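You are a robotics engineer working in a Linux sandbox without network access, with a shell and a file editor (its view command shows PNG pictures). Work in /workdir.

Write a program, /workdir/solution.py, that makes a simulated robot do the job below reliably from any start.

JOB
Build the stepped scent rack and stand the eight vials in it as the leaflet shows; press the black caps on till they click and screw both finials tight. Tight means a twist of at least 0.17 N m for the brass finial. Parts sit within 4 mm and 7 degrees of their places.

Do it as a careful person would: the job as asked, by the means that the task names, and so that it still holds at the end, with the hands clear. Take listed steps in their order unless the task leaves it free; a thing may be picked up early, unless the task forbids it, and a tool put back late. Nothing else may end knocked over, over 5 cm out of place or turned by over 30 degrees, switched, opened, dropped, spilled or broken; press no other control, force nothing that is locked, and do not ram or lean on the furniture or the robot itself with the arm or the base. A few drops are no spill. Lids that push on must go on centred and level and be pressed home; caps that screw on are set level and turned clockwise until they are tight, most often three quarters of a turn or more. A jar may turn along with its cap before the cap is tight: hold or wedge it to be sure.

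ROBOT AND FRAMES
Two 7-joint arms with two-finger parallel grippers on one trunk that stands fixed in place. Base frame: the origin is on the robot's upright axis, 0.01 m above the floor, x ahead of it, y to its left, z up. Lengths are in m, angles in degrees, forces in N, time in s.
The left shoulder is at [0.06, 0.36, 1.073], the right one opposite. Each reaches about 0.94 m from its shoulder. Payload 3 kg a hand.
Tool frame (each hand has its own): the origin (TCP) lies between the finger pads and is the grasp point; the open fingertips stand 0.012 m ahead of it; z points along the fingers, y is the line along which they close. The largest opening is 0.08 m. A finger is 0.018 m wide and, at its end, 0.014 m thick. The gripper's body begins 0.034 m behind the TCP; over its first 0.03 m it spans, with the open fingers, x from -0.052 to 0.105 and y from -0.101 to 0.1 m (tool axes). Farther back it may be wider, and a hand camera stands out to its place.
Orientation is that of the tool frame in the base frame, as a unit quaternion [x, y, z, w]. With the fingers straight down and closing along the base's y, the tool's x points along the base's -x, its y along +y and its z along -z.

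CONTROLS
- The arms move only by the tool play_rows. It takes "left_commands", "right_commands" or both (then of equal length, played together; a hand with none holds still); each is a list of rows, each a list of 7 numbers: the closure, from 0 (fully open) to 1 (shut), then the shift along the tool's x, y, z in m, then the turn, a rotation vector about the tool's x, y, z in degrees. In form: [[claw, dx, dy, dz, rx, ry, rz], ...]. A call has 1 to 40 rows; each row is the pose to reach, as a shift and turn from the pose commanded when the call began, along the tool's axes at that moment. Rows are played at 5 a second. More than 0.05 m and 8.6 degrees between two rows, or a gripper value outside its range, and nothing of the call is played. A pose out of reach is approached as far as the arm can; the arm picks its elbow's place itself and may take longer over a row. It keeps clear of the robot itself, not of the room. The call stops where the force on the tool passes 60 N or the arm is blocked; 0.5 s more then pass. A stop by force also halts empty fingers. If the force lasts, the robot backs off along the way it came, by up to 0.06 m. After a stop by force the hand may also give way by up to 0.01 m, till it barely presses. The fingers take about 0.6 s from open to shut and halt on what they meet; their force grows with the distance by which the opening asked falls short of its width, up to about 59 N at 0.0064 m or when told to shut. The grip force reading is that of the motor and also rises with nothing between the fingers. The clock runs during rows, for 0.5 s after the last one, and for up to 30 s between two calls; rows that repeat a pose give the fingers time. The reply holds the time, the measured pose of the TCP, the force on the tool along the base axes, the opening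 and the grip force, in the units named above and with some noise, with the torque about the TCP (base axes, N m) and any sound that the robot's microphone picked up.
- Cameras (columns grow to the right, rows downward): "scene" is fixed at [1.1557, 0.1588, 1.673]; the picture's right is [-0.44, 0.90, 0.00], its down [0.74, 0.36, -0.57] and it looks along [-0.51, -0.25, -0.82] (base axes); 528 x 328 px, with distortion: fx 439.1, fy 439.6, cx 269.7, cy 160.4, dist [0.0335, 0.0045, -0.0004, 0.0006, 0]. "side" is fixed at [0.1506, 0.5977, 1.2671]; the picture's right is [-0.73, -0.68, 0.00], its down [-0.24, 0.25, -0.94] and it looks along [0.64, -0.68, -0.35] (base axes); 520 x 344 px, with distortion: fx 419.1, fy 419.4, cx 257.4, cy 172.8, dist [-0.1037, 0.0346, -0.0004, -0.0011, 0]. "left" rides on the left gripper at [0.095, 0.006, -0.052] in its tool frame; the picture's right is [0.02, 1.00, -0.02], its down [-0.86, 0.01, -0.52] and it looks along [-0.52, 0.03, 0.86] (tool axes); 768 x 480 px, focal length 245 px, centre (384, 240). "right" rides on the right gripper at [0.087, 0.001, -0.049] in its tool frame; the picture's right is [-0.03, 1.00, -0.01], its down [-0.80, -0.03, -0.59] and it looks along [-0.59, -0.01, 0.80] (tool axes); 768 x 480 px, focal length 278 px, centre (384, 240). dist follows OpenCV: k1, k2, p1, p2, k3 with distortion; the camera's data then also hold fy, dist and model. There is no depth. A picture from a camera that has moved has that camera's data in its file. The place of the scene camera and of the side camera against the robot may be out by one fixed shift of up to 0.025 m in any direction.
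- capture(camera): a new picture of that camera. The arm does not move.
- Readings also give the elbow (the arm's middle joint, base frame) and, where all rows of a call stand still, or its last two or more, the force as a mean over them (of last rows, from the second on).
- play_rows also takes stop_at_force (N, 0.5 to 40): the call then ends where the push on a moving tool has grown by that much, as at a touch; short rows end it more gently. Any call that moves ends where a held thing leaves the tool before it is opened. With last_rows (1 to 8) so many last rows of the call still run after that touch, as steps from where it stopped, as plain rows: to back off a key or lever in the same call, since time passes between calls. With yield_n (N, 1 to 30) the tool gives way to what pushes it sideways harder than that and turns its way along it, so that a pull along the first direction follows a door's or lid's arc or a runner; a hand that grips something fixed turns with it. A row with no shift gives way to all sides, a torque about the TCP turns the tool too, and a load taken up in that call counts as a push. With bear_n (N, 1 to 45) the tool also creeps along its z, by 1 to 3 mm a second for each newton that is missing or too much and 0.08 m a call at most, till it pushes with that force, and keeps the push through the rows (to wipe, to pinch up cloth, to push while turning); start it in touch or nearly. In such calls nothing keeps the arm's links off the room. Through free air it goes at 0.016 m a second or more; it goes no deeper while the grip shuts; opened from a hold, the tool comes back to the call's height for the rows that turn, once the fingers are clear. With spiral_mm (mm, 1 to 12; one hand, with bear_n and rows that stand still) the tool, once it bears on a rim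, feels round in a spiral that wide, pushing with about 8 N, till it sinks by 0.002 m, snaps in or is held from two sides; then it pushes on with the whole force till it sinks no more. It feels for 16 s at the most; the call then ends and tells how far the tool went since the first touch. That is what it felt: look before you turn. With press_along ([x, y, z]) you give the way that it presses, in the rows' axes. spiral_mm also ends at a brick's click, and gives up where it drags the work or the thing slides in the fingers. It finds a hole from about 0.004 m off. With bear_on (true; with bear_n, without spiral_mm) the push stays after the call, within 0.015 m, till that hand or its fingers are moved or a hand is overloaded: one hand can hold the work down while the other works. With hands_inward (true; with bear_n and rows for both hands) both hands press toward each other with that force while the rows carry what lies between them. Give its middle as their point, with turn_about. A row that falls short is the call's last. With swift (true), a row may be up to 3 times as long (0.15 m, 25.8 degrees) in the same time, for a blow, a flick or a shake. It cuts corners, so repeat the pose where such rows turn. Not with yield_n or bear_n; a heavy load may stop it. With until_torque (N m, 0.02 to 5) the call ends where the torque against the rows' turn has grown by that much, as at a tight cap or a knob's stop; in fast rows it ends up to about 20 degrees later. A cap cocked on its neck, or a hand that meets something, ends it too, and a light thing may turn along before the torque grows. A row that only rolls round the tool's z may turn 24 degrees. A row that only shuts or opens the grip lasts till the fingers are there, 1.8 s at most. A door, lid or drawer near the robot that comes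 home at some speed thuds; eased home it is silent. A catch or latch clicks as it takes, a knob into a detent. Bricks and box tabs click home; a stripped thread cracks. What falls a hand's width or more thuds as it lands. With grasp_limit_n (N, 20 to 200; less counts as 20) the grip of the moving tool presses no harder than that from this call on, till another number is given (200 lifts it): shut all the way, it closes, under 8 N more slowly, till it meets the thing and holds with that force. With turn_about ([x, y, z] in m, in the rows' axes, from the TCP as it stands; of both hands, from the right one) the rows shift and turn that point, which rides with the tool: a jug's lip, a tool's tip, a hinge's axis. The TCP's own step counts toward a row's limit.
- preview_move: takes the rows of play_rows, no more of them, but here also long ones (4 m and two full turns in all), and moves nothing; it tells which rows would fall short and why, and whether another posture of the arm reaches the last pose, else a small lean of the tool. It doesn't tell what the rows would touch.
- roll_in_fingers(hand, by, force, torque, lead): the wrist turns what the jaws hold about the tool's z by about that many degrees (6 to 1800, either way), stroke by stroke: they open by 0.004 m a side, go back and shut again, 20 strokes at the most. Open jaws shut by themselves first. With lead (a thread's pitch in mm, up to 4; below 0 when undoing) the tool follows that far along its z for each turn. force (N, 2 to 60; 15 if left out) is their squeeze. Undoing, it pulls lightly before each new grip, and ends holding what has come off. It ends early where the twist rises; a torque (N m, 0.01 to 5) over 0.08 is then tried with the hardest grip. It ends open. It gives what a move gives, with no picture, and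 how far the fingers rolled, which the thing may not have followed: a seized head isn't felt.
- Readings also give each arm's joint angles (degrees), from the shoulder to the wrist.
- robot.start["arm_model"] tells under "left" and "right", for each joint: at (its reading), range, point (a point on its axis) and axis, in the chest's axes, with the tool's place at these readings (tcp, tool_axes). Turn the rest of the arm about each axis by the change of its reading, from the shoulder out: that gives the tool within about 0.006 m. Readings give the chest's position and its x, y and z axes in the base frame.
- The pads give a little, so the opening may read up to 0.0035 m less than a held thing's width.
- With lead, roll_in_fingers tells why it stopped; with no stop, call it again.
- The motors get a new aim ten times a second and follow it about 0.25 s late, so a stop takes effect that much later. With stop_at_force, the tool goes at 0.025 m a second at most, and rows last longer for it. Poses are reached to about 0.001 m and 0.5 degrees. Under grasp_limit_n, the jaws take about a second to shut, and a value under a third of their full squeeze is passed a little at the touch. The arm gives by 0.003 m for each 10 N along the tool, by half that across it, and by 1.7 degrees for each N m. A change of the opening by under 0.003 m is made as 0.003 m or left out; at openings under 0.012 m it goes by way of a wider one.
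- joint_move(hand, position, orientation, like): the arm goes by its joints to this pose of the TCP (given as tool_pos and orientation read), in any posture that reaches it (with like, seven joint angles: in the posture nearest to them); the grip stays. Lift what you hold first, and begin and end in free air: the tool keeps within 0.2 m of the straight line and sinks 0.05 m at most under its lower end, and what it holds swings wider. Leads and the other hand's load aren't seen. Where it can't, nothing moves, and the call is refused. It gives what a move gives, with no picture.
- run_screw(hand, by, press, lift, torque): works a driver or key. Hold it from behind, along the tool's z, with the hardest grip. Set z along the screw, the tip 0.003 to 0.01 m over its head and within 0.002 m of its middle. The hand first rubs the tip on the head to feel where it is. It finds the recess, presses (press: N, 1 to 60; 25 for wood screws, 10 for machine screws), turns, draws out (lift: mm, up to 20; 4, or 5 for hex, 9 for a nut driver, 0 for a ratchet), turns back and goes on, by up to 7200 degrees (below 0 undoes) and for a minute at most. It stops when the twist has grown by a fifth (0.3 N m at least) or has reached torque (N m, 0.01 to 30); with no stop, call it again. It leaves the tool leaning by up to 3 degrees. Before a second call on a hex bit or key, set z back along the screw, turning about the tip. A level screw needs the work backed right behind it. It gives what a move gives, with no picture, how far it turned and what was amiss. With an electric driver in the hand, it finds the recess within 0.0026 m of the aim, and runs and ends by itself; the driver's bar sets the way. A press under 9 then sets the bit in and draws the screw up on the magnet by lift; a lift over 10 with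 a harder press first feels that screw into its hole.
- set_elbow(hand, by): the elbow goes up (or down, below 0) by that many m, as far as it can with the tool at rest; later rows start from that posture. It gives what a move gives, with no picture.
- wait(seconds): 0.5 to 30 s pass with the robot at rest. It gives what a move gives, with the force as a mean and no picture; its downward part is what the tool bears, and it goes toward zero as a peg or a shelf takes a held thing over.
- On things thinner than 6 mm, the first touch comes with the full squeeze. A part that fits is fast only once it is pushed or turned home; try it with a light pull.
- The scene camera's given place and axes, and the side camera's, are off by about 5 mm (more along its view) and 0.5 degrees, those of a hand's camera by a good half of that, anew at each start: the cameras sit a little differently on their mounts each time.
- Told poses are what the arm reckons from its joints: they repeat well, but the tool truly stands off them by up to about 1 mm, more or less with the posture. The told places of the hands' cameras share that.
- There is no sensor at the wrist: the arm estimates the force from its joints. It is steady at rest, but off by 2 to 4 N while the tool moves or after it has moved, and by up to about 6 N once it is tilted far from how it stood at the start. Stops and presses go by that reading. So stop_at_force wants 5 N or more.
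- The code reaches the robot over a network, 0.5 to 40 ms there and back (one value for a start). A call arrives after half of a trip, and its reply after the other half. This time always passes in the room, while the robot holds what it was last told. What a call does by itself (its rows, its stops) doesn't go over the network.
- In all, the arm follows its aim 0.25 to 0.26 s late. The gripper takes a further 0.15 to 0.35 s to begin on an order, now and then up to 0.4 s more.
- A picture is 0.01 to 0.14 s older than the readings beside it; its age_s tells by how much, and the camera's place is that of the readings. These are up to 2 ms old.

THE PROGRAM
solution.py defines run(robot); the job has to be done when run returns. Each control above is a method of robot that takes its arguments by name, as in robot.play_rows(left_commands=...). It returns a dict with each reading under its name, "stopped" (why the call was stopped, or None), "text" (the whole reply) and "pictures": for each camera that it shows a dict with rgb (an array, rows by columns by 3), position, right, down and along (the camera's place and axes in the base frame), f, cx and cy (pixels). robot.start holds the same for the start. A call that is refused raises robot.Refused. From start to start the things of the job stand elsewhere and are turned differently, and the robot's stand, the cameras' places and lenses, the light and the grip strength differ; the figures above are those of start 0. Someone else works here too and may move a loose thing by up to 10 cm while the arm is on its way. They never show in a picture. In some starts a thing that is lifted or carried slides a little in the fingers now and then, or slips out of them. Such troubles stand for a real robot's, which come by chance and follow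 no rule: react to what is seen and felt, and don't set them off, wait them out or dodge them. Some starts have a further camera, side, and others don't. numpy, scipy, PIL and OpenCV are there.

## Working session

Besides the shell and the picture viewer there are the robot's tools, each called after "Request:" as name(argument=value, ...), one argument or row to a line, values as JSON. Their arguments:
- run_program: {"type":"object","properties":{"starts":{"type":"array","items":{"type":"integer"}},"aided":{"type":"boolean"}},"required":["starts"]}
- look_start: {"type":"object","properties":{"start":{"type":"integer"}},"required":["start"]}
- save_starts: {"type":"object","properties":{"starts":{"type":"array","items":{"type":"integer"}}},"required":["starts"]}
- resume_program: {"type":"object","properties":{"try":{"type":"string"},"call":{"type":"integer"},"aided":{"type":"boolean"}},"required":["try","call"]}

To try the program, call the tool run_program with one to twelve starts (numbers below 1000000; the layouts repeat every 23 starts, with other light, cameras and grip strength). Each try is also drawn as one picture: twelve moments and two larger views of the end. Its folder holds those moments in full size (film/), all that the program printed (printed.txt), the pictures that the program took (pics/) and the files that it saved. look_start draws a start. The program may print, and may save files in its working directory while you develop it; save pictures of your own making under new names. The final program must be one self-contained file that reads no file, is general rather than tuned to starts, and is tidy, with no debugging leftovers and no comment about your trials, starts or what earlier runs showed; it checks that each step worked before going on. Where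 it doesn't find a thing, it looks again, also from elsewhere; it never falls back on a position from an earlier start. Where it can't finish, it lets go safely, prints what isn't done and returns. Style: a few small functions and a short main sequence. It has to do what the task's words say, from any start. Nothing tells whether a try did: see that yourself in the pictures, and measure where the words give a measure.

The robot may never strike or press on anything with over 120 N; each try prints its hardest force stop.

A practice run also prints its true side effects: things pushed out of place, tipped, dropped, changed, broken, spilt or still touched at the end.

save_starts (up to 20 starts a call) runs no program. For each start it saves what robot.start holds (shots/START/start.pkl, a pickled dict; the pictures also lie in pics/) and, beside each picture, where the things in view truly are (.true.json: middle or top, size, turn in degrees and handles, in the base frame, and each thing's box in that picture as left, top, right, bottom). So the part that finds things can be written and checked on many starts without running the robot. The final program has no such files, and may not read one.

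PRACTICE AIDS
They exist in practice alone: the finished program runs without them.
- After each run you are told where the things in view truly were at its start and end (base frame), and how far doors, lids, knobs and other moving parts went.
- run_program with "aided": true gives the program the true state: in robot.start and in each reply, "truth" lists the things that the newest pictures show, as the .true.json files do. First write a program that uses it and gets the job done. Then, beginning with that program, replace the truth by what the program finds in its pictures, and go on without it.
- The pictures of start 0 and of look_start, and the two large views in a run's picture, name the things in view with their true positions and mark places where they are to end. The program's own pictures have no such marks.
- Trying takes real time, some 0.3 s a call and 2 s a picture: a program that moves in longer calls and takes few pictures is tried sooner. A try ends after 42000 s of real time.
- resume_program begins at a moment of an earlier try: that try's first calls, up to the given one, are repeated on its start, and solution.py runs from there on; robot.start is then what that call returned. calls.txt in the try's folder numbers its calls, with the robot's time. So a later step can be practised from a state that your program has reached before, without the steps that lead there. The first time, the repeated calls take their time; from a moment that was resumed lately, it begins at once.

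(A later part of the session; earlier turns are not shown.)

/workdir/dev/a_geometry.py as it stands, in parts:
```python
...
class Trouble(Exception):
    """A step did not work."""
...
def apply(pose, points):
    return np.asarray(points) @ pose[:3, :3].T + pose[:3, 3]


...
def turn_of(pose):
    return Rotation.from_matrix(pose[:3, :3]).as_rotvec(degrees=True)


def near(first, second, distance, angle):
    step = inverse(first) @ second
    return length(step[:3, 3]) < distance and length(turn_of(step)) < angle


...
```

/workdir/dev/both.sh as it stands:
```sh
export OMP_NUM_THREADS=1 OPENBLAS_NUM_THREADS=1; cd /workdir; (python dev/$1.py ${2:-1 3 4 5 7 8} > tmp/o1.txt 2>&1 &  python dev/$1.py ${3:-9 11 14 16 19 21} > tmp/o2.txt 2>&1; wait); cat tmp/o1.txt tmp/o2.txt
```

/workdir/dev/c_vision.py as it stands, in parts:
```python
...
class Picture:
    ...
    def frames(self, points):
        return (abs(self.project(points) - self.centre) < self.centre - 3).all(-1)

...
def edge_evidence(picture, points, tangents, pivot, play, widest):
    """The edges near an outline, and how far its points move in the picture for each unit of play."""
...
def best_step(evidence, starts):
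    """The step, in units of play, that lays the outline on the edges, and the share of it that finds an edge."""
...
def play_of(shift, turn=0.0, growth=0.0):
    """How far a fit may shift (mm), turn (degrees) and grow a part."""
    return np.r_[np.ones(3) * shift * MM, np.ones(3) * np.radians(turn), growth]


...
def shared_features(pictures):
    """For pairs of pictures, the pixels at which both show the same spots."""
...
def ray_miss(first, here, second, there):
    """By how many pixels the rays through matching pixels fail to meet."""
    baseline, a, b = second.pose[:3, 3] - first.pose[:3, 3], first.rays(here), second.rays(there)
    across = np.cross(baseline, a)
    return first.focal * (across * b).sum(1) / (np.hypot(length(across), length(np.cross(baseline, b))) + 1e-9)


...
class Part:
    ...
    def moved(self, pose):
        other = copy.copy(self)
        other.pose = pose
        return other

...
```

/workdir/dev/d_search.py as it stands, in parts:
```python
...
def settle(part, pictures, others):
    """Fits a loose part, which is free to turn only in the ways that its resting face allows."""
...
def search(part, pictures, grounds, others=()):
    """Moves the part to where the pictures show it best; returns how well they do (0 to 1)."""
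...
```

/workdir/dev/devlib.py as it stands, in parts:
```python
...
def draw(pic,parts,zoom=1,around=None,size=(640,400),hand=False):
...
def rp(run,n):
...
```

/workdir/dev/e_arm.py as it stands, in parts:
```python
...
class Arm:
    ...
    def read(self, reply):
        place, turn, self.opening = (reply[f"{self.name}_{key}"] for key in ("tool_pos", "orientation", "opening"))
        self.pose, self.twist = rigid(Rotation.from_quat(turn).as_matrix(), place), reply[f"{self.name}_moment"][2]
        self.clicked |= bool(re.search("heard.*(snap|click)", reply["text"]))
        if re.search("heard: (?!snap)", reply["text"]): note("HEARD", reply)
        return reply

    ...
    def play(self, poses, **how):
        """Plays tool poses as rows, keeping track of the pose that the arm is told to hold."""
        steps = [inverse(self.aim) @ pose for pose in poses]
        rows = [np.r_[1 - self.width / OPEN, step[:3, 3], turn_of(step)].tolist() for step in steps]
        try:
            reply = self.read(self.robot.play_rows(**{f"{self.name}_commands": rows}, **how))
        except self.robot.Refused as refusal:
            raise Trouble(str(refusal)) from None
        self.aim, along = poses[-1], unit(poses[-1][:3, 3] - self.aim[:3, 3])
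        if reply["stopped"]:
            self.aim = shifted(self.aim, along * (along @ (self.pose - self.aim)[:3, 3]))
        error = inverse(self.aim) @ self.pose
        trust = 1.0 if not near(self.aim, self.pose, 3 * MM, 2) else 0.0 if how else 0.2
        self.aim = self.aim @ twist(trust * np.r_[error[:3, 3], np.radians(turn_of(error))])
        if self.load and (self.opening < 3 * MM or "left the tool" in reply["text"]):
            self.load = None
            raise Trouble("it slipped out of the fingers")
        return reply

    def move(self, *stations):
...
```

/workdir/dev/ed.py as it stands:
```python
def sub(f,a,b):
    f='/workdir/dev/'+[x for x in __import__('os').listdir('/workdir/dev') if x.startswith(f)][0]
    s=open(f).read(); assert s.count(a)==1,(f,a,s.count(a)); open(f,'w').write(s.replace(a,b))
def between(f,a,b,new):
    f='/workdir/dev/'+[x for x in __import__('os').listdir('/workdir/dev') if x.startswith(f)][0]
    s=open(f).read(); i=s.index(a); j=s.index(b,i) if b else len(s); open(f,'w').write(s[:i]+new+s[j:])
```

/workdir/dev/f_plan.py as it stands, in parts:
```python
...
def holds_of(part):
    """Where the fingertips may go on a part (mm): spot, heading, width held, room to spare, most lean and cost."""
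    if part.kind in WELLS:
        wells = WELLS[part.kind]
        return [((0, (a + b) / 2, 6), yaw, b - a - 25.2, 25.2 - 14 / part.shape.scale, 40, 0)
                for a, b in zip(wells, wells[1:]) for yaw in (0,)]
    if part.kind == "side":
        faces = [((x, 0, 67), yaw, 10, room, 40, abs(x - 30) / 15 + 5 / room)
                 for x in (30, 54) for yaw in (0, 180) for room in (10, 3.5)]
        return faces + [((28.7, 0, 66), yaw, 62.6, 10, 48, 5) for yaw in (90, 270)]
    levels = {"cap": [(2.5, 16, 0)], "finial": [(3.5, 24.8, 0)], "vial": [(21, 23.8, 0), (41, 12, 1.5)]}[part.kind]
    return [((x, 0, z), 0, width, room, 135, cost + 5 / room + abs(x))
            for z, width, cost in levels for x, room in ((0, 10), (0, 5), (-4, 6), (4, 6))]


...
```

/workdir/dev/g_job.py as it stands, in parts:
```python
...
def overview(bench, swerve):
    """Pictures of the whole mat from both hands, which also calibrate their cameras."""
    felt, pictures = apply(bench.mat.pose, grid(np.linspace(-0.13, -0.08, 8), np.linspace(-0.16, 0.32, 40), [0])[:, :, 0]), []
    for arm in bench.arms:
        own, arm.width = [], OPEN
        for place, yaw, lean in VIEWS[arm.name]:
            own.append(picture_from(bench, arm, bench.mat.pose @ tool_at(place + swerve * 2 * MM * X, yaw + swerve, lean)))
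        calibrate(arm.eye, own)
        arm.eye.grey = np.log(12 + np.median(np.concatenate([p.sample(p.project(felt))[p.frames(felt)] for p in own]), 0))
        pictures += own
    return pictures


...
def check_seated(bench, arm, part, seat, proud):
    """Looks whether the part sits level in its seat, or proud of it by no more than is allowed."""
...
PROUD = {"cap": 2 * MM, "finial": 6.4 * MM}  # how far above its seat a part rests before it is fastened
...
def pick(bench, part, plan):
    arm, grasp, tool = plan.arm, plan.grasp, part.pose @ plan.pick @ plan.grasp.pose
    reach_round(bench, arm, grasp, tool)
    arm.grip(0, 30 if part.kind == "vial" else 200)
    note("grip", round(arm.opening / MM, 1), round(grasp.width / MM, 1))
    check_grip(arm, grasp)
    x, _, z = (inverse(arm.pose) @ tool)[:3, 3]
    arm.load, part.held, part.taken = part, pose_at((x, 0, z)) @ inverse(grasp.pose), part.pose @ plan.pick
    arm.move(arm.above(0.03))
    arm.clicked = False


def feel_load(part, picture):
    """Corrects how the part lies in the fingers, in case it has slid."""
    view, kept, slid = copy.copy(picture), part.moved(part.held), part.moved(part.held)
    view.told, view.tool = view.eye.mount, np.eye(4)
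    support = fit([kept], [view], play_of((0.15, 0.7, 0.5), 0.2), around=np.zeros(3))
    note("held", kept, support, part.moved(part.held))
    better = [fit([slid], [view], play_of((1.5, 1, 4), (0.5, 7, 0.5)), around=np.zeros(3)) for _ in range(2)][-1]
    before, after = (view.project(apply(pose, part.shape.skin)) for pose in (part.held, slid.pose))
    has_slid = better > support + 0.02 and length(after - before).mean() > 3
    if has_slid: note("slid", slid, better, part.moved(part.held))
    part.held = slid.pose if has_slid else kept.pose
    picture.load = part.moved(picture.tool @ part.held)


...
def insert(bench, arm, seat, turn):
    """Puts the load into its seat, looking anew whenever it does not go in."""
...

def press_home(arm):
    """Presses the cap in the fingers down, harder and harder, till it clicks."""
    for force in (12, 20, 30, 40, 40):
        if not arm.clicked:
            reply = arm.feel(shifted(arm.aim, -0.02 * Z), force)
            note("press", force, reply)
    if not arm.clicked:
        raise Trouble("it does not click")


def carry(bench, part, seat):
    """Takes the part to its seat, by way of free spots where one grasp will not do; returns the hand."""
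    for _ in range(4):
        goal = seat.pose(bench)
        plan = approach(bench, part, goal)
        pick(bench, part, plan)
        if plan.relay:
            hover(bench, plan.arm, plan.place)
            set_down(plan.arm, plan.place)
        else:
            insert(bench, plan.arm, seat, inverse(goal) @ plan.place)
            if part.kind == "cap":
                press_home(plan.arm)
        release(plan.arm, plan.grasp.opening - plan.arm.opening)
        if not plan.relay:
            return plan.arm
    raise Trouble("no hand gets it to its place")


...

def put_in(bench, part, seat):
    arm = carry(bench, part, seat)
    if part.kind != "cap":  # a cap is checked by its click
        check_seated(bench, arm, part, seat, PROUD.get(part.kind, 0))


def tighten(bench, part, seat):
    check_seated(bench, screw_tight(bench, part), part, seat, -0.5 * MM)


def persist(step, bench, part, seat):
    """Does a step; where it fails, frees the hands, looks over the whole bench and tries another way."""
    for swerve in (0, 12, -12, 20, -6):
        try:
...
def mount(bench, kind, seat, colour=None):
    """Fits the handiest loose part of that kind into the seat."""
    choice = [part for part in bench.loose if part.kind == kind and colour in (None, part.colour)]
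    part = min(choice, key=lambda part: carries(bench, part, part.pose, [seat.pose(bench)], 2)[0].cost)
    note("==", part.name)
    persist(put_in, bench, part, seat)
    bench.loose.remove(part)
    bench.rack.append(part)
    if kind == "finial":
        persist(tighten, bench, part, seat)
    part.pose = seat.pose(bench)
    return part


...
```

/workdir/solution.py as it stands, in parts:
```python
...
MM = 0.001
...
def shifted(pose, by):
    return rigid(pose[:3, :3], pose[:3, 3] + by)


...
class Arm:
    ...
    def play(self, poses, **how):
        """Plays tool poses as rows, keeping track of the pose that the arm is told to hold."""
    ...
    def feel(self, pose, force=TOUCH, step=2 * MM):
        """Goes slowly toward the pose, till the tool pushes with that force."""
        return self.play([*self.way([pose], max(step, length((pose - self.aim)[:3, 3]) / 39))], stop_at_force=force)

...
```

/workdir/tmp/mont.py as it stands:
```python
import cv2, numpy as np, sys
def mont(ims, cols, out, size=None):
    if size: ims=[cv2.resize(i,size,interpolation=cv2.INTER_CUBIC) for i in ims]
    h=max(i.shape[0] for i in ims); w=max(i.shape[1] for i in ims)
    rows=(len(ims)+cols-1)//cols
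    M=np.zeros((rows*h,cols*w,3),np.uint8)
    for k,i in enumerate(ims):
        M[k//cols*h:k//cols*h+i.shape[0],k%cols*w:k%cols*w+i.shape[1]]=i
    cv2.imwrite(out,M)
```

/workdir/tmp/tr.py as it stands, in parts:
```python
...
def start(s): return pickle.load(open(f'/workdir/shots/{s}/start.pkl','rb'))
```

Request:
run_program(
  starts=[3,5,9,16],
)

```text
start 3: the program ran to its end; ended at 1007 s after 558 calls; force stops 0; side effects: none; picture: runs/021_start3/film.png
truly, at the start (base frame, m): stepped side middle [0.747, 0.059, 0.889], turned 91.0 degrees; stepped side middle [0.747, 0.111, 0.889], turned 91.0 degrees; three well rail middle [0.718, -0.348, 0.85], turned 91.0 degrees; red essence vial middle [0.694, 0.215, 0.862], turned -86.0 degrees; teal essence vial middle [0.726, 0.158, 0.862], turned 127.0 degrees; purple essence vial middle [0.744, 0.235, 0.862], turned 129.0 degrees; three well rail middle [0.611, -0.389, 0.846], turned 94.0 degrees; pink essence vial middle [0.684, 0.152, 0.862], turned -72.0 degrees; orange essence vial middle [0.782, 0.173, 0.862], turned 73.0 degrees; green essence vial middle [0.628, 0.2, 0.862], turned -2.0 degrees; two well rail middle [0.779, -0.335, 0.85], turned 84.0 degrees; yellow essence vial middle [0.623, 0.114, 0.862], turned 46.0 degrees; blue essence vial middle [0.618, 0.16, 0.862], turned 152.0 degrees; black pin cap middle [0.588, -0.074, 0.836], turned -88.0 degrees; black pin cap middle [0.656, 0.071, 0.844], turned 166.0 degrees; black pin cap middle [0.59, -0.168, 0.836], turned -8.0 degrees
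truly, at the end (base frame, m): stepped side middle [0.755, -0.188, 0.895], turned -89.0 degrees; stepped side middle [0.753, -0.01, 0.895], turned -89.0 degrees; three well rail middle [0.715, -0.1, 0.877], turned 90.0 degrees; red essence vial middle [0.714, -0.053, 0.9], turned -85.0 degrees; teal essence vial middle [0.715, -0.1, 0.9], turned 127.0 degrees; purple essence vial middle [0.715, -0.148, 0.9], turned 145.0 degrees; three well rail middle [0.755, -0.1, 0.905], turned 91.0 degrees; pink essence vial middle [0.755, -0.052, 0.927], turned -71.0 degrees; orange essence vial middle [0.755, -0.1, 0.927], turned 74.0 degrees; green essence vial middle [0.755, -0.147, 0.927], turned -46.0 degrees; two well rail middle [0.793, -0.098, 0.932], turned 91.0 degrees; yellow essence vial middle [0.793, -0.07, 0.955], turned 33.0 degrees; blue essence vial middle [0.794, -0.126, 0.955], turned 123.0 degrees; black pin cap middle [0.755, -0.188, 0.919], turned -72.0 degrees; black pin cap middle [0.713, -0.011, 0.891], turned -148.0 degrees; black pin cap middle [0.753, -0.01, 0.919], turned 22.0 degrees
                                                                                                                                                                                                                                                                                                                                                                                                                                                                                                                                                                                                                                                                                                                                                                                                                                                                                                                                                                                                                                                                                                                                                                                                                                                                                                                            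                                                                                                                                                                                                                                                                                                                                                                                                                                                                                                                                                                                                                                                                                                                                                                                                                                                                                                                                                                                                                                                                                                                                                                                                                                                                    end

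start 5: the program ran to its end; ended at 688 s after 382 calls; force stops 0; side effects: none; picture: runs/021_start5/film.png
truly, at the start (base frame, m): stepped side middle [0.835, 0.139, 0.886], turned 97.0 degrees; stepped side middle [0.819, 0.163, 0.886], turned 95.0 degrees; three well rail middle [0.929, -0.231, 0.85], turned -80.0 degrees; red essence vial middle [0.78, 0.252, 0.861], turned 4.0 degrees; green essence vial middle [0.709, 0.18, 0.861], turned 9.0 degrees; teal essence vial middle [0.706, 0.304, 0.861], turned 31.0 degrees; three well rail middle [0.787, -0.269, 0.85], turned 101.0 degrees; orange essence vial middle [0.842, 0.325, 0.861], turned 49.0 degrees; yellow essence vial middle [0.746, 0.27, 0.861], turned 68.0 degrees; blue essence vial middle [0.806, 0.277, 0.861], turned 40.0 degrees; two well rail middle [0.857, -0.243, 0.85], turned -85.0 degrees; pink essence vial middle [0.892, 0.243, 0.861], turned 20.0 degrees; purple essence vial middle [0.692, 0.246, 0.861], turned 178.0 degrees; black pin cap middle [0.684, 0.084, 0.836], turned 148.0 degrees; black pin cap middle [0.731, 0.075, 0.844], turned 164.0 degrees; black pin cap middle [0.701, -0.07, 0.836], turned 164.0 degrees
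truly, at the end (base frame, m): stepped side middle [0.854, 0.045, 0.903], turned -132.0 degrees; stepped side middle [0.749, -0.085, 0.887], turned -131.0 degrees; three well rail middle [0.801, -0.022, 0.904], turned -129.0 degrees; red essence vial middle [0.78, 0.252, 0.861], turned 4.0 degrees; green essence vial middle [0.709, 0.18, 0.861], turned 9.0 degrees; teal essence vial middle [0.706, 0.304, 0.861], turned 31.0 degrees; three well rail middle [0.774, 0.006, 0.878], turned 51.0 degrees; orange essence vial middle [0.842, 0.325, 0.861], turned 49.0 degrees; yellow essence vial middle [0.746, 0.27, 0.861], turned 68.0 degrees; blue essence vial middle [0.807, 0.277, 0.861], turned 40.0 degrees; two well rail middle [0.857, -0.243, 0.85], turned -85.0 degrees; pink essence vial middle [0.892, 0.243, 0.861], turned 20.0 degrees; purple essence vial middle [0.692, 0.246, 0.861], turned 178.0 degrees; black pin cap middle [0.684, 0.084, 0.836], turned 148.0 degrees; black pin cap middle [0.826, 0.07, 0.9], turned 138.0 degrees; black pin cap middle [0.701, -0.07, 0.836], turned 164.0 degrees
                                                                                                                                                                                                                                                                                                                                                                                                                                                                                                                                                                                                                                                                                                                                                                                                                                                                                                                                                                                                                                                                                                                                                                                                                                                                                                                                 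                                                                                                                                                                                                                                                                                                                                                                                                                                                                                                                                                                                                                                                                                                                                                                                                                                                                                                                                                                                                                                                                                                                                                                                                                                                               end

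start 9: the program ran to its end; ended at 543 s after 278 calls; force stops 0; side effects: none; picture: runs/021_start9/film.png
truly, at the start (base frame, m): stepped side middle [0.72, -0.127, 0.886], turned 90.0 degrees; stepped side middle [0.711, -0.101, 0.886], turned 95.0 degrees; three well rail middle [0.702, -0.502, 0.848], turned -85.0 degrees; red essence vial middle [0.823, -0.044, 0.838], turned 90.0 degrees; green essence vial middle [0.596, 0.033, 0.859], turned 153.0 degrees; blue essence vial middle [0.755, -0.035, 0.859], turned 60.0 degrees; three well rail middle [0.587, -0.539, 0.845], turned -79.0 degrees; yellow essence vial middle [0.6, -0.05, 0.859], turned 10.0 degrees; pink essence vial middle [0.606, -0.01, 0.859], turned -12.0 degrees; teal essence vial middle [0.696, 0.0, 0.859], turned -85.0 degrees; two well rail middle [0.768, -0.525, 0.848], turned 91.0 degrees; purple essence vial middle [0.658, -0.054, 0.859], turned -95.0 degrees; orange essence vial middle [0.762, 0.05, 0.859], turned 97.0 degrees; black pin cap middle [0.584, -0.145, 0.842], turned 180.0 degrees; black pin cap middle [0.603, -0.319, 0.842], turned -90.0 degrees; black pin cap middle [0.626, -0.161, 0.842], turned -81.0 degrees
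truly, at the end (base frame, m): stepped side middle [0.722, -0.144, 0.853], turned 90.0 degrees; stepped side middle [0.639, -0.546, 0.886], turned -91.0 degrees; three well rail middle [0.607, -0.461, 0.856], turned -94.0 degrees; red essence vial middle [0.823, -0.044, 0.838], turned 90.0 degrees; green essence vial middle [0.596, 0.033, 0.859], turned 153.0 degrees; blue essence vial middle [0.755, -0.035, 0.859], turned 60.0 degrees; three well rail middle [0.648, -0.46, 0.878], turned -96.0 degrees; yellow essence vial middle [0.6, -0.05, 0.859], turned 10.0 degrees; pink essence vial middle [0.606, -0.01, 0.859], turned -12.0 degrees; teal essence vial middle [0.696, 0.0, 0.859], turned -85.0 degrees; two well rail middle [0.768, -0.525, 0.848], turned 91.0 degrees; purple essence vial middle [0.659, -0.054, 0.859], turned -95.0 degrees; orange essence vial middle [0.762, 0.05, 0.859], turned 97.0 degrees; black pin cap middle [0.584, -0.145, 0.842], turned 180.0 degrees; black pin cap middle [0.603, -0.319, 0.842], turned -90.0 degrees; black pin cap middle [0.626, -0.161, 0.842], turned -81.0 degrees
                                                                                                                                                                                                                                                                                                                                                                                                                                                                                                                                                                                                                                                                                                                                                                                                                                                                                                                                                                                                                                                                                                                                                                                                                                                                                                                       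                                                                                                                                                                                                                                                                                                                                                                                                                                                                                                                                                                                                                                                                                                                                                                                                                                                                                                                                                                                                                                                                                                                                                                                                                                                                         end

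start 16: the program ran to its end; ended at 564 s after 296 calls; force stops 0; side effects: none; picture: runs/021_start16/film.png
truly, at the start (base frame, m): stepped side middle [0.823, 0.097, 0.877], turned 90.0 degrees; stepped side middle [0.815, 0.175, 0.877], turned 95.0 degrees; three well rail middle [0.819, -0.298, 0.838], turned 82.0 degrees; red essence vial middle [0.688, 0.24, 0.85], turned 92.0 degrees; green essence vial middle [0.677, 0.273, 0.85], turned 1.0 degrees; orange essence vial middle [0.86, 0.217, 0.85], turned 47.0 degrees; three well rail middle [0.713, -0.351, 0.833], turned 105.0 degrees; pink essence vial middle [0.811, 0.229, 0.85], turned 67.0 degrees; yellow essence vial middle [0.806, 0.265, 0.85], turned 53.0 degrees; teal essence vial middle [0.75, 0.212, 0.85], turned 54.0 degrees; two well rail middle [0.886, -0.29, 0.838], turned 90.0 degrees; purple essence vial middle [0.844, 0.273, 0.85], turned -63.0 degrees; blue essence vial middle [0.697, 0.188, 0.85], turned -47.0 degrees; black pin cap middle [0.675, 0.144, 0.832], turned -114.0 degrees; black pin cap middle [0.657, 0.082, 0.824], turned 76.0 degrees; black pin cap middle [0.667, 0.001, 0.824], turned 8.0 degrees
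truly, at the end (base frame, m): stepped side middle [0.845, -0.119, 0.883], turned -85.0 degrees; stepped side middle [0.829, 0.056, 0.883], turned -85.0 degrees; three well rail middle [0.798, -0.035, 0.865], turned 95.0 degrees; red essence vial middle [0.688, 0.24, 0.85], turned 92.0 degrees; green essence vial middle [0.677, 0.273, 0.85], turned 1.0 degrees; orange essence vial middle [0.861, 0.217, 0.85], turned 47.0 degrees; three well rail middle [0.837, -0.031, 0.892], turned 96.0 degrees; pink essence vial middle [0.811, 0.229, 0.85], turned 67.0 degrees; yellow essence vial middle [0.806, 0.265, 0.85], turned 53.0 degrees; teal essence vial middle [0.75, 0.212, 0.85], turned 54.0 degrees; two well rail middle [0.887, -0.29, 0.838], turned 90.0 degrees; purple essence vial middle [0.844, 0.273, 0.85], turned -63.0 degrees; blue essence vial middle [0.697, 0.188, 0.85], turned -47.0 degrees; black pin cap middle [0.675, 0.144, 0.832], turned -114.0 degrees; black pin cap middle [0.806, -0.122, 0.88], turned 89.0 degrees; black pin cap middle [0.667, 0.001, 0.824], turned 8.0 degrees
                                                                                                                                                                                                                                                                                                                                                                                                                                                                                                                                                                                                                                                                                                                                                                                                                                                                                                                                                                                                                                                                                                                                                                                                                                                                                                                                         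                                                                                                                                                                                                                                                                                                                                                                                                                                                                                                                                                                                                                                                                                                                                                                                                                                                                                                                                                                                                                                                                                                                                                                                                                                                       end
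```

```bash
cd /workdir; python dev/log.py 021
```

```text
### 021_start16 found(maple three well rail 0.65 [713. -350.8 833.9] yaw 15.4 tilt 15) found(brass finial 0.60 [691.8 -118.8 838.5] yaw -73.3 tilt 0) lf0.55|S35/14 left RELAY 14[w10/20 0/0>-175/0] TROUBLE@44/16(oak side: it slipped out of the fingers) left RELAY 14[w10/20 -179/0>5/0] set(0.67 d[-0.4 0.9 -1.2] r[-0.3 0.5 0.3])|S104/34 left RELAY 14[w10/20 5/0>-175/0]|R139/42|R158/47|C176/52 p40 HEARD@193/55(heard: pop) TROUBLE@194/55(black cap: the arm falls short) TROUBLE@218/65(black cap: no hand can get at it) TROUBLE@243/75(black cap: no hand can get at it) found(brass finial 0.53 [710. -192.1 838.7] yaw -11.5 tilt 0) TROUBLE@268/85(black cap: no hand can get at it) TROUBLE@292/95(black cap: no hand can get at it)
Not done: black cap: no hand can get at it. That step and those after it are left undone.

### 021_start3 found(maple three well rail 0.84 [610.7 -388.5 846.] yaw 3.8 tilt 16) found(brass finial 0.56 [564.1 -263.6 837.9] yaw -174.1 tilt 130) lf0.36|S35/14|S55/19|R76/24|R95/29|C113/34 p20|C129/37 p20|C146/40 p20|C163/43 p20|R179/46|F197/51 stroke@215/56(right 26 151 0)... tw(2085.0 18 0.28) tw(2115.0 1 0.4)|F290/58 right RELAY 36[w25/34 5/20>1/20] right RELAY 22[w25/34 1/42>16/48] stroke@336/69(right 19 91 25) tw(135.0 18 0.14). tw(1830.0 18 0.14) tw(2085.0 16 0.4)|V|V|V|V|V|V set(0.65 d[0.9 0.8 0.2] r[0. 0. 0.]) sought@507/98(0.65 d[0.9 0.8 0.2] r[0. 0. -0.])|V set(0.67 d[1.2 0.6 -0.5] r[0. 0. 0.])|V DONE@558/111()

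### 021_start5 found(oak side 0.52 [819.5 162.8 886.8] yaw -174.1 tilt 1) found(oak side 0.55 [834.8 138.3 886.5] yaw -172.4 tilt 0) found(yellow vial 0.59 [745.3 271.4 859.7] yaw 38.5 tilt 0) found(teal vial 0.59 [703.8 305.7 859.3] yaw -0.6 tilt 0) found(purple vial 0.55 [690.4 246.7 860.3] yaw 1.2 tilt 0) found(pink vial 0.58 [893.5 245.3 861.1] yaw -28.3 tilt 0) found(brass finial 0.52 [720.6 -231.3 841.9] yaw -4.6 tilt 0) lf0.48|S35/14 left RELAY 32[w9/12 6/6>-83/6] set(0.78 d[-3.5 -1.5 2.6] r[0.6 0. -0.1]) h1:13.1 h2:13. h3:13.1 h4:13.2 TROUBLE@50/16(oak side: the fingers do not get round it) left RELAY 33[w9/12 9/18>-83/18] right 8[w9/18 97/25>7/25] held(0.42 d[-0.4 -0. 0.2] r[-0.3 -0.5 0.1]) slid@100/32(0.74 d[2.7 -0.1 8.1] r[-0.1 -4.1 0.2])|S108/34 left RELAY 17[w9/18 -173/0>7/0] left 7[w9/18 7/25>7/25] placed(0.73 d[2. 0.2 0.2] r[-0.1 0. -0.4])|R143/42 TROUBLE@153/44(maple three well rail: it slipped out of the fingers)|R198/59 right 7[w21/30 10/25>7/25]|C216/64 p20|C232/67 p30 TROUBLE@250/70(black cap: the arm falls short) rack(0.28) TROUBLE@285/83(black cap: the rack is not where it was) rack(0.29) TROUBLE@327/97(black cap: the rack is not where it was) rack(0.25) found(black cap 0.64 [1058.6 -419.8 856.7] yaw -72.3 tilt 140) found(brass finial 0.55 [720.8 -231.6 840.5] yaw -48.3 tilt 0) TROUBLE@354/107(black cap: no hand can get at it) rack(0.27) TROUBLE@378/117(black cap: no hand can get at it)
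Not done: black cap: no hand can get at it. That step and those after it are left undone.

### 021_start9 found(maple three well rail 0.80 [587.2 -538.3 844.8] yaw 11.0 tilt 17) found(red vial 0.63 [822.2 -44.1 838.1] yaw 0.3 tilt 88) found(brass finial 0.54 [560. -407. 838.9] yaw 177.7 tilt 88) lf0.59|S35/14 right 8[w60/69 -85/0>90/0]|S54/19|R73/24|R91/29|C109/34 p40 TROUBLE@127/37(black cap: the arm falls short) COLOURS@151/47(0.5636002883398732 ['red', 'orange', 'yellow', 'green', 'teal', 'blue', 'purple', 'pink']) rack(0.24) TROUBLE@163/50(black cap: the rack is not where it was) rack(0.31) right RELAY 9[w15/25 5/4>0/6] TROUBLE@205/63(black cap: the arm falls short) rack(0.22) found(black cap 0.56 [732.5 -128.1 856.4] yaw 84.1 tilt 99) found(brass finial 0.52 [560.1 -406.9 838.8] yaw 174.4 tilt 87) COLOURS@232/73(0.7146045661530182 ['red', 'orange', 'yellow', 'green', 'teal', 'blue', 'purple', 'pink']) right RELAY 42[w15/21 89/18>-180/0] set(0.36 d[1. -1.7 -1.3] r[-28.3 -34.3 -2.]) sought@237/75(0.68 d[-213.1 -15.1 -29.3] r[-6.4 70.8 41.7]) right RELAY 41[w15/25 -13/46>0/0] set(0.00 d[5.5 -3.9 4.8] r[32. -3. 2.6]) sought@241/77(0.68 d[91.7 -187.7 17.1] r[36.2 -32. 51.4]) TROUBLE@241/77(black cap: no hand can get at it) rack(0.23) found(black cap 0.50 [698.4 -146.8 842.3] yaw 5.2 tilt 62) right RELAY 53[w15/25 75/28>0/0] set(0.43 d[-3.5 -0.7 6.4] r[-23.3 15.3 -0.5]) sought@271/89(0.67 d[33.3 11.7 22.2] r[-38.7 11.6 3.2]) right RELAY 12[w15/25 84/3>15/18] set(0.00 d[3.8 -5.8 7.9] r[5.8 5.3 0.3]) sought@275/91(0.63 d[-42.7 -12. -27.4] r[-17.3 92. -16.4]) TROUBLE@275/91(black cap: no hand can get at it)
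Not done: black cap: no hand can get at it. That step and those after it are left undone.
```

```bash
cd /workdir; for s in 16 9 5; do grep -B7 -m1 "falls short" runs/021_start$s/printed.txt | cut -c1-260; done; sed -n 186,197p runs/021_start16/calls.txt | cut -c1-250;  sed -n 121,131p runs/021_start9/calls.txt | cut -c1-250
```

```text
186/55 mouth oak side 0.58 d[-0.6 -0.1 -0. ] r[ 0.  0. -0.]
188/55 lower 0 [-0.1  0.8  4.6] touch
189/55 press 12 touch
190/55 press 20 touch
191/55 press 30 
192/55 press 40 heard: snap
193/55 HEARD heard: pop
194/55 TROUBLE black cap: the arm falls short
119/37 rack walnut base 0.61 [ 724.5 -280.2  844.3] yaw 0.4 tilt 0
119/37 mouth oak side 0.68 d[-0.4 -0.2  0. ] r[0. 0. 0.]
121/37 lower 0 [ 0.6 -0.5  4.8] touch
122/37 press 12 touch
123/37 press 20 touch
124/37 press 30 touch
125/37 press 40 heard: snap
127/37 TROUBLE black cap: the arm falls short
243/70 held black cap 0.77 d[ 0.  -0.  -0.1] r[0.  0.1 0. ]
243/70 rack walnut base 0.79 [855.4  -7.8 846.5] yaw 6.9 tilt 0
243/70 mouth oak side 0.78 d[-0.4  0.1  0. ] r[0. 0. 0.]
245/70 lower 0 [ 1.  -0.2  4.7] touch
246/70 press 12 touch
247/70 press 20 touch
248/70 press 30 heard: snap
250/70 TROUBLE black cap: the arm falls short
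186 326.4 s capture
187 328.0 s play_rows
188 329.7 s play_rows
189 331.5 s play_rows
190 333.8 s play_rows
191 336.6 s play_rows
192 339.3 s play_rows
193 341.2 s play_rows
194 342.3 s play_rows
195 346.9 s play_rows
196 347.9 s joint_move
197 348.9 s joint_move
121 204.3 s play_rows
122 205.8 s play_rows
123 207.7 s play_rows
124 210.2 s play_rows
125 212.9 s play_rows
126 214.8 s play_rows
127 216.0 s play_rows
128 219.1 s play_rows
129 219.9 s joint_move
130 221.4 s joint_move
131 223.5 s play_rows
```

```bash
cd /workdir; cat > dev/x5.py <<'E'
def note(*a): pass
def run(robot):
    np.set_printoptions(precision=1,suppress=True)
    name="right" if robot.start["right_opening"]<.03 else "left"
    arm=Arm(robot,name); arm.width=0; p0=arm.pose
    def show(t,r): print(t,(arm.pose-p0)[:3,3]/MM,'aim %.1f'%((arm.aim-p0)[2,3]/MM),r[name+'_wrist_force'],'%.1f'%(arm.opening/MM),r[name+'_finger_force'],r.get('heard',''),(r['stopped'] or '')[-150:])
    show('start',robot.start)
    for force in (12,20,30,40):
        show(force,arm.feel(shifted(arm.aim,-.02*Z),force))
    arm.width=.025
    show('open',arm.play([arm.aim],grasp_limit_n=200))
    for k in range(4): show('up',arm.play([shifted(arm.aim,.006*Z)]*2))
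E
cat dev/[a-z]_*.py dev/x5.py > solution.py
```

```text
(no output)
```

Request:
resume_program(
  try="021_start9",
  call=121,
)

```text
start 9: the program ran to its end; ended at 219 s after 10 calls; force stops 0; side effects: none; picture: runs/022_start9/film.png
truly, at the start (base frame, m): stepped side middle [0.72, -0.127, 0.886], turned 90.0 degrees; stepped side middle [0.711, -0.101, 0.886], turned 95.0 degrees; three well rail middle [0.702, -0.502, 0.848], turned -85.0 degrees; red essence vial middle [0.823, -0.044, 0.838], turned 90.0 degrees; green essence vial middle [0.596, 0.033, 0.859], turned 153.0 degrees; blue essence vial middle [0.755, -0.035, 0.859], turned 60.0 degrees; three well rail middle [0.587, -0.539, 0.845], turned -79.0 degrees; yellow essence vial middle [0.6, -0.05, 0.859], turned 10.0 degrees; pink essence vial middle [0.606, -0.01, 0.859], turned -12.0 degrees; teal essence vial middle [0.696, 0.0, 0.859], turned -85.0 degrees; two well rail middle [0.768, -0.525, 0.848], turned 91.0 degrees; purple essence vial middle [0.658, -0.054, 0.859], turned -95.0 degrees; orange essence vial middle [0.762, 0.05, 0.859], turned 97.0 degrees; black pin cap middle [0.584, -0.145, 0.842], turned 180.0 degrees; black pin cap middle [0.603, -0.319, 0.842], turned -90.0 degrees; black pin cap middle [0.626, -0.161, 0.842], turned -81.0 degrees
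truly, at the end (base frame, m): stepped side middle [0.724, -0.194, 0.891], turned -90.0 degrees; stepped side middle [0.726, -0.367, 0.891], turned -89.0 degrees; three well rail middle [0.686, -0.28, 0.874], turned -89.0 degrees; red essence vial middle [0.823, -0.044, 0.838], turned 90.0 degrees; green essence vial middle [0.596, 0.033, 0.859], turned 153.0 degrees; blue essence vial middle [0.755, -0.035, 0.859], turned 60.0 degrees; three well rail middle [0.725, -0.281, 0.901], turned -90.0 degrees; yellow essence vial middle [0.6, -0.05, 0.859], turned 10.0 degrees; pink essence vial middle [0.606, -0.01, 0.859], turned -12.0 degrees; teal essence vial middle [0.696, 0.0, 0.859], turned -85.0 degrees; two well rail middle [0.768, -0.525, 0.848], turned 91.0 degrees; purple essence vial middle [0.659, -0.054, 0.859], turned -95.0 degrees; orange essence vial middle [0.763, 0.05, 0.859], turned 97.0 degrees; black pin cap middle [0.584, -0.145, 0.842], turned 180.0 degrees; black pin cap middle [0.603, -0.319, 0.842], turned -90.0 degrees; black pin cap middle [0.626, -0.161, 0.842], turned -81.0 degrees
start [0. 0. 0.] aim 0.0 [-0.7, 0.4, 1.9] 14.1 40.5  row 6 (right hand): the force on the tool changed by as much as was asked; the commanded pose now lies on the row's line, as far along as the tool got
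12 [0.3 0.2 0. ] aim -0.0 [-0.9, 0.4, 2.4] 14.1 41.0  row 5 (right hand): the force on the tool changed by as much as was asked; the commanded pose now lies on the row's line, as far along as the tool got
20 [0.4 0.3 0. ] aim -0.0 [-0.3, -0.9, 2.8] 14.1 40.7  row 7 (right hand): the force on the tool changed by as much as was asked; the commanded pose now lies on the row's line, as far along as the tool got
30 [ 0.9  0.4 -0.4] aim -0.4 [-2.7, -0.4, 4.1] 14.1 40.9  row 9 (right hand): the force on the tool changed by as much as was asked; the commanded pose now lies on the row's line, as far along as the tool got
40 [ 0.6  0.5 -1.7] aim -1.7 [-12.0, -0.7, 37.9] 14.1 41.2 snap 
open [ 0.5  0.2 -1.5] aim -1.7 [-0.3, 0.8, 0.4] 25.1 0.1  
up [ 1.5  0.4 -4.8] aim -4.8 [-4.6, -1.0, 19.6] 25.1 0.2  
up [ 1.5  0.5 -4.7] aim -4.7 [-1.5, -1.0, 10.7] 25.1 0.0  
up [ 0.1  0.8 -3.8] aim -3.8 [-1.3, -0.1, 0.8] 25.1 0.2  
up [0.1 0.8 2.6] aim 2.3 [-0.4, -1.6, -0.9] 25.1 0.0
```

```bash
cd /workdir; ls runs/021_start9/film runs/021_start5/film | tr '\n' ' '; cat > dev/t26.py <<'E'
exec(open('/workdir/dev/devlib.py').read())
ims=[]
for run,ns in (('021_start9',(37,38,41)),('021_start5',(70,71,74)),('021_start16',(55,56,59))):
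    for n in ns:
        p=rp(run,n); ims.append(draw(p,p.rack if n!=ns[0] else [],.8,p.rack[0].middle,(420,300)))
mont(ims,3,'/workdir/tmp/v1.png')
E
python dev/t26.py
```

```text
runs/021_start5/film: 00_0s.png 01_31s.png 02_94s.png 03_113s.png 04_147s.png 05_195s.png 06_246s.png 07_310s.png 08_393s.png 09_461s.png 10_577s.png 11_688s.png  runs/021_start9/film: 00_0s.png 01_21s.png 02_81s.png 03_102s.png 04_131s.png 05_155s.png 06_195s.png 07_231s.png 08_293s.png 09_358s.png 10_480s.png 11_543s.png 
```

View /workdir/tmp/v1.png

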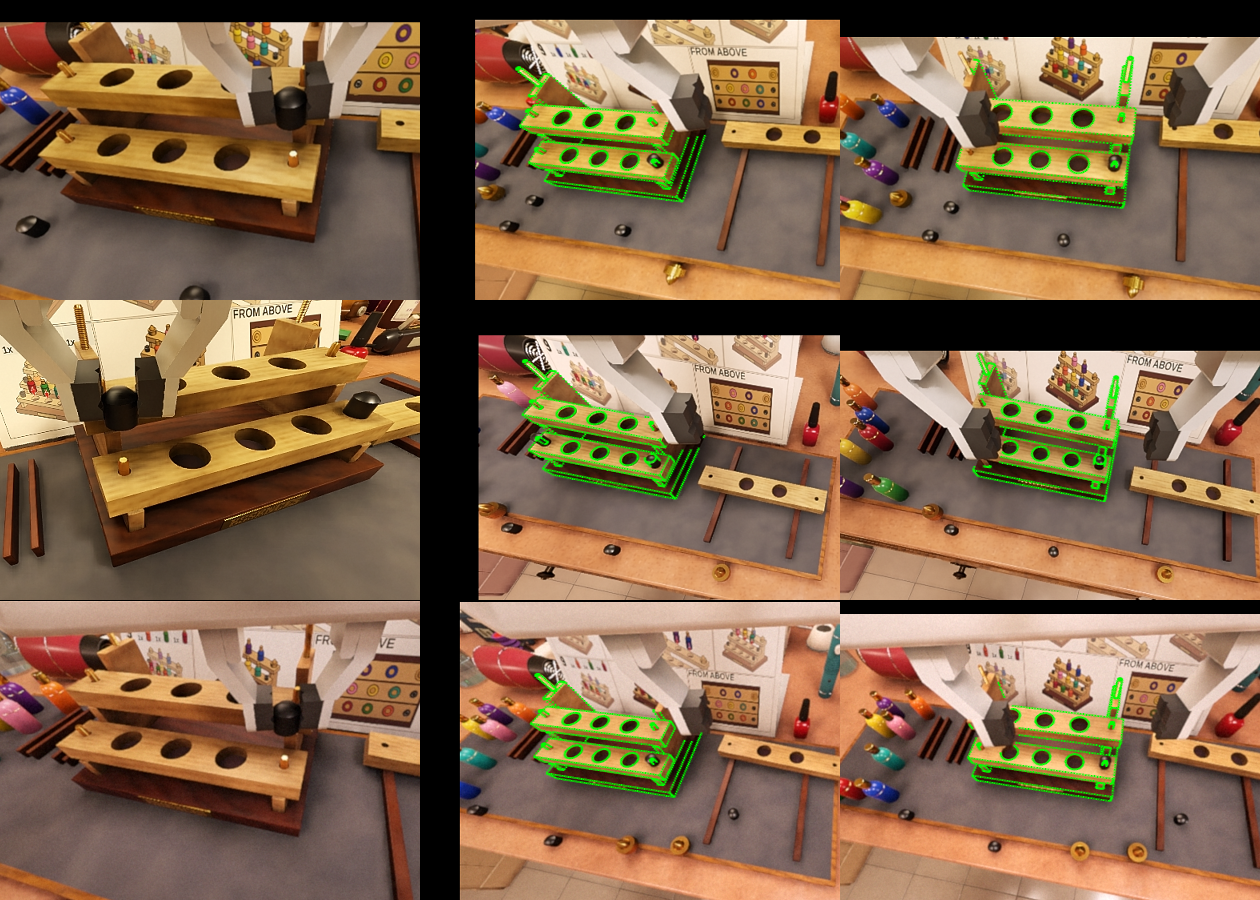

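```bash
cd /workdir; for s in 16 5; do grep -B3 -A3 -m1 "slipped" runs/021_start$s/printed.txt | cut -c1-160; done; sed -n 41,48p runs/021_start16/calls.txt | tr '\n' ' '; sed -n 149,157p runs/021_start5/calls.txt | tr '\n' ' '
python - <<'E'
import sys; sys.path.insert(0,'dev')
from ed import *
sub('e_','''        self.clicked |= bool(re.search("heard.*(snap|click)", reply["text"]))
''','''        for sound in re.findall("snap|click|pop", str(reply.get("heard"))):
            self.clicked = sound != "pop"
''')
sub('e_','''        trust = 1.0 if not near(self.aim, self.pose, 3 * MM, 2) else 0.0 if how else 0.2
''','''        trust = 0.2 * (not how) if near(self.aim, self.pose, 3 * MM, 2) else float("commanded pose" in reply["text"])
        if not near(self.aim, self.pose, 3 * MM, 2) and not how.get("until_torque"): note("OFF", error[:3, 3] / MM, turn_of(error), reply)
''')
sub('e_','''            self.load = None
            raise''','''            self.load = None
            note("LOST", self.opening, (self.pose - poses[0])[:3, 3] / MM, reply)
            raise''')
between('g_','def press_home(','def carry(','''def press_home(arm):
    """Presses the cap in the fingers down, harder and harder, till it clicks."""
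    for force in (12, 20, 30, 40, 40):
        if not arm.clicked:
            reply = arm.feel(shifted(arm.aim, -0.034 * Z), force)
            note("press", force, reply)
            if not reply["stopped"]:
                arm.move(shifted(arm.aim, Z * (arm.pose - arm.aim)[2, 3] - 2 * MM * Z))
    if not arm.clicked:
        raise Trouble("it does not click")


''')
sub('f_','''{"cap": [(2.5, 16, 0)], "finial": [(3.5, 24.8, 0)], "vial": [(21, 23.8, 0), (41, 12, 1.5)]}[part.kind]''','''{"cap": [(2.5, 16, 0), (6, 16, 4)], "finial": [(3.5, 24.8, 0), (7, 24.8, 4)],
              "vial": [(21, 23.8, 0), (41, 12, 1.5)]}[part.kind]''')
between('g_','def put_in(','def tighten(','''def put_in(bench, part, seat):
    check_seated(bench, carry(bench, part, seat), part, seat, PROUD.get(part.kind, 0))


def press_on(bench, part, seat):
    """Puts on a cap; one that has clicked is never taken up again, as the rack would come with it."""
    if not any(arm.clicked for arm in bench.arms) and not carry(bench, part, seat).clicked:
        raise Trouble("it came off again")
    for arm in bench.arms:
        arm.clicked = False


''')
sub('g_','persist(put_in, bench','persist(press_on if kind == "cap" else put_in, bench')
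sub('g_','''    arm.clicked = False


def feel_load''','''

def feel_load''')
sub('g_','''    for arm in bench.arms:
        arm.clicked = False
''','')
sub('g_','''    note("==", part.name)
''','''    note("==", part.name)
    for arm in bench.arms:
        arm.clicked = False
''')
E
cat > dev/t29.py <<'E'
exec(open('/workdir/dev/devlib.py').read())
np.set_printoptions(precision=2)
for run in sys.argv[1:]:
    for ns in (range(4,9),range(9,14)):
        P=[rp(run,n) for n in ns]; e=P[0].eye
        for p in P: p.eye=e
        pairs=shared_features(P); m=np.concatenate([ray_miss(*p) for p in pairs])
        print(run,P[0].d['arm'],'f%.0f'%P[0].focal,e.error[:3,3]/MM,turn_of(e.error),len(m),'med %.2f'%np.median(abs(m)),end=' ')
        ev=[edge_evidence(p, apply(p.tool, p.hand.creases[:, 0]), p.hand.creases[:, 1] @ p.tool[:3, :3].T,p.tool, play_of(3.0), 4) for p in P]
        print('fingers %.2f'%best_step(ev,1)[1],end=' ')
        parts=rp(run,15).parts; import re
        s=[];d=[]
        for q in parts:
            if sum(p.frames(q.middle) for p in P)>2:
                t=q.moved(q.pose); s.append(settle(t,P,[o for o in parts if o is not q])); d.append((t.middle-q.middle)/MM)
        print('parts %d %.2f'%(len(s),np.mean(s)),np.median(d,0))
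E
bash dev/both.sh t29 "021_start5 021_start16 021_start9 021_start3" "019_start2 019_start6 019_start12 019_start19"
```

```text
40/16 settled oak side 0.76 d[0.4 0.4 0.6] r[0.  0.2 0.2]
42/16 lower 0 [-0.4 -0.  -0.5] 
43/16 grip 9.2 9.7
44/16 TROUBLE oak side: it slipped out of the fingers
70/26 plan left RELAY 14[w10/20 -179/0>5/0]
74/28 settled oak side 0.75 d[-0.1 -0.2  0.4] r[0.  0.3 0.1]
76/28 lower 0 [ 0.3 -0.3  0.1] 
148/44 settled maple three well rail 0.89 d[-0.6 -0.3  0.1] r[0.1 0.1 0.1]
150/44 lower 0 [-0.  -0.3 -0.1] 
151/44 grip 20.0 21.1
153/44 TROUBLE maple three well rail: it slipped out of the fingers
179/54 rack walnut base 0.72 [855.4  -8.3 845.3] yaw 6.8 tilt 0
179/54 plan right 3[w21/30 11/18>7/18]
184/56 settled maple three well rail 0.85 d[-0.6 -0.3  0.5] r[ 0.4 -0.3  0.1]
41 98.8 s play_rows 42 101.3 s play_rows 43 102.4 s play_rows 44 103.4 s play_rows 45 104.3 s joint_move 46 105.6 s play_rows 47 106.8 s play_rows 48 111.0 s play_rows 149 277.1 s play_rows 150 279.6 s play_rows 151 280.7 s play_rows 152 281.8 s play_rows 153 283.1 s play_rows 154 284.2 s play_rows 155 285.4 s play_rows 156 289.2 s play_rows 157 290.2 s joint_move 021_start5 right f232 [0. 0. 0.] [0. 0. 0.] 555 med 0.88 fingers 0.16 parts 10 0.61 [-0.08  3.42 -0.  ]
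021_start5 left f279 [0. 0. 0.] [0. 0. 0.] 302 med 0.72 fingers 0.28 parts 16 0.74 [ 0.31 -0.13  6.04]
021_start16 right f232 [0. 0. 0.] [0. 0. 0.] 650 med 0.41 fingers 0.26 parts 11 0.61 [ 0.68 -1.47 -0.85]
021_start16 left f280 [0. 0. 0.] [0. 0. 0.] 396 med 0.85 fingers 0.32 parts 17 0.59 [0.56 0.51 2.67]
021_start9 right f269 [0. 0. 0.] [0. 0. 0.] 698 med 0.84 fingers 0.30 parts 10 0.59 [ 0.19 -0.07 -3.15]
021_start9 left f262 [0. 0. 0.] [0. 0. 0.] 440 med 0.73 fingers 0.77 parts 17 0.63 [0.24 0.5  1.2 ]
021_start3 right f276 [0. 0. 0.] [0. 0. 0.] 428 med 1.15 fingers 0.30 parts 8 0.58 [-0.24  1.49 -5.8 ]
021_start3 left f257 [0. 0. 0.] [0. 0. 0.] 565 med 2.09 fingers 0.31 parts 16 0.47 [ 0.94  1.98 -5.56]
019_start2 right f242 [0. 0. 0.] [0. 0. 0.] 514 med 1.30 fingers 0.52 parts 8 0.53 [ 3.92 -2.28 -2.3 ]
019_start2 left f227 [0. 0. 0.] [0. 0. 0.] 368 med 1.25 fingers 0.51 parts 20 0.61 [ 1.   -0.75  3.34]
019_start6 right f226 [0. 0. 0.] [0. 0. 0.] 583 med 0.99 fingers 0.35 parts 9 0.62 [3.98 0.76 1.69]
019_start6 left f272 [0. 0. 0.] [0. 0. 0.] 482 med 1.05 fingers 0.55 parts 19 0.59 [-0.53  0.29  3.97]
019_start12 right f234 [0. 0. 0.] [0. 0. 0.] 523 med 0.89 fingers 0.27 parts 9 0.59 [-2.01  2.61 -3.65]
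019_start12 left f246 [0. 0. 0.] [0. 0. 0.] 350 med 0.34 fingers 0.42 parts 19 0.72 [0.13 0.22 5.22]
019_start19 right f281 [0. 0. 0.] [0. 0. 0.] 346 med 0.81 fingers 0.70 parts 6 0.68 [ 0.98 -0.02 -4.33]
019_start19 left f246 [0. 0. 0.] [0. 0. 0.] 279 med 0.43 fingers 0.76 parts 15 0.72 [-0.35  0.4   2.68]
```

```bash
cd /workdir; sed -i 's/        pairs=shared_features(P); m=/        calibrate(e,P); pairs=shared_features(P); m=/' dev/t29.py; bash dev/both.sh t29 "021_start5 021_start16 021_start9 021_start3" "019_start2 019_start6 019_start12 019_start19"; grep "settled\|plan" runs/021_start5/printed.txt | cut -c1-90 | head -14
```

```text
021_start5 right f232 [-3.02 -0.53  1.09] [ 0.14 -0.05  0.07] 554 med 0.14 fingers 0.75 parts 9 0.85 [-0.09  0.71 -1.43]
021_start5 left f279 [-5.33 -3.52  1.17] [-0.1   1.01 -0.16] 301 med 0.58 fingers 0.56 parts 16 0.63 [-0.14 -0.07 -0.13]
021_start16 right f232 [ 2.58 -0.99  0.62] [-0.02 -0.06 -0.09] 650 med 0.18 fingers 0.73 parts 11 0.73 [ 0.37  0.3  -1.88]
021_start16 left f280 [ 1.47 -2.02  0.04] [-0.15 -0.45  0.25] 397 med 0.21 fingers 0.76 parts 17 0.75 [0.05 0.01 0.35]
021_start9 right f269 [-0.61  1.77 -4.28] [0.32 0.1  0.09] 696 med 0.20 fingers 0.77 parts 10 0.76 [-0.   -0.04  0.03]
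021_start9 left f262 [-0.05  0.25 -0.61] [ 0.23 -0.12  0.06] 440 med 0.23 fingers 0.76 parts 17 0.78 [-0.09  0.03  0.27]
021_start3 right f276 [-1.72  2.29 -4.13] [-0.08 -0.18 -0.34] 427 med 0.18 fingers 0.78 parts 8 0.87 [-0.17  0.1  -0.63]
021_start3 left f257 [-0.87  1.01 -5.22] [-0.26 -0.27 -0.21] 567 med 0.18 fingers 0.79 parts 17 0.70 [0.22 0.12 0.8 ]
019_start2 right f242 [ 0.66 -1.77 -2.85] [ 0.14  0.24 -0.19] 506 med 0.16 fingers 0.72 parts 8 0.86 [ 0.27  0.06 -0.75]
019_start2 left f227 [ 2.57 -1.66 -0.2 ] [-0.1  -0.06  0.3 ] 371 med 0.14 fingers 0.77 parts 20 0.80 [-0.09  0.27  0.88]
019_start6 right f226 [-1.94 -3.61 -1.12] [-0.07  0.09  0.01] 590 med 0.15 fingers 0.73 parts 9 0.81 [ 0.5  -0.16  1.04]
019_start6 left f272 [ 0.28 -0.88  4.73] [ 0.16 -0.29 -0.03] 483 med 0.17 fingers 0.81 parts 17 0.75 [-0.29  0.04 -0.18]
019_start12 right f234 [-1.9   2.09 -1.44] [-0.3  -0.17  0.15] 522 med 0.20 fingers 0.83 parts 9 0.85 [ 0.17 -0.1  -0.06]
019_start12 left f246 [ 0.95 -1.74  3.49] [ 0.08 -0.1   0.39] 348 med 0.14 fingers 0.76 parts 19 0.76 [-0.02  0.03  0.22]
019_start19 right f281 [ 0.29  0.01 -2.43] [-0.25 -0.18  0.37] 346 med 0.33 fingers 0.82 parts 6 0.83 [ 0.44 -0.22 -1.13]
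019_start19 left f246 [ 1.24 -0.55 -0.42] [ 0.01 -0.05  0.13] 278 med 0.16 fingers 0.77 parts 15 0.84 [-0.11  0.17  1.16]
35/14 plan left RELAY 32[w9/12 6/6>-83/6]
40/16 settled oak side 0.78 d[-3.5 -1.5  2.6] r[ 0.6  0.  -0.1]
74/26 plan left RELAY 33[w9/12 9/18>-83/18]
79/28 settled oak side 0.78 d[-0.3  0.1  0.5] r[ 0.1 -0.  -0. ]
89/29 plan right 8[w9/18 97/25>7/25]
94/31 settled oak side 0.76 d[-0.3 -0.5 -0.8] r[-0.1  0.2  0. ]
108/34 plan left RELAY 17[w9/18 -173/0>7/0]
114/36 settled oak side 0.80 d[-0.1  0.3  0.6] r[0.4 0.5 0.2]
125/37 plan left 7[w9/18 7/25>7/25]
129/39 settled oak side 0.78 d[ 0.1  0.  -0.4] r[ 0.  -0.1 -0. ]
143/42 plan right 2[w21/30 11/12>7/12]
148/44 settled maple three well rail 0.89 d[-0.6 -0.3  0.1] r[0.1 0.1 0.1]
179/54 plan right 3[w21/30 11/18>7/18]
184/56 settled maple three well rail 0.85 d[-0.6 -0.3  0.5] r[ 0.4 -0.3  0.1]
```

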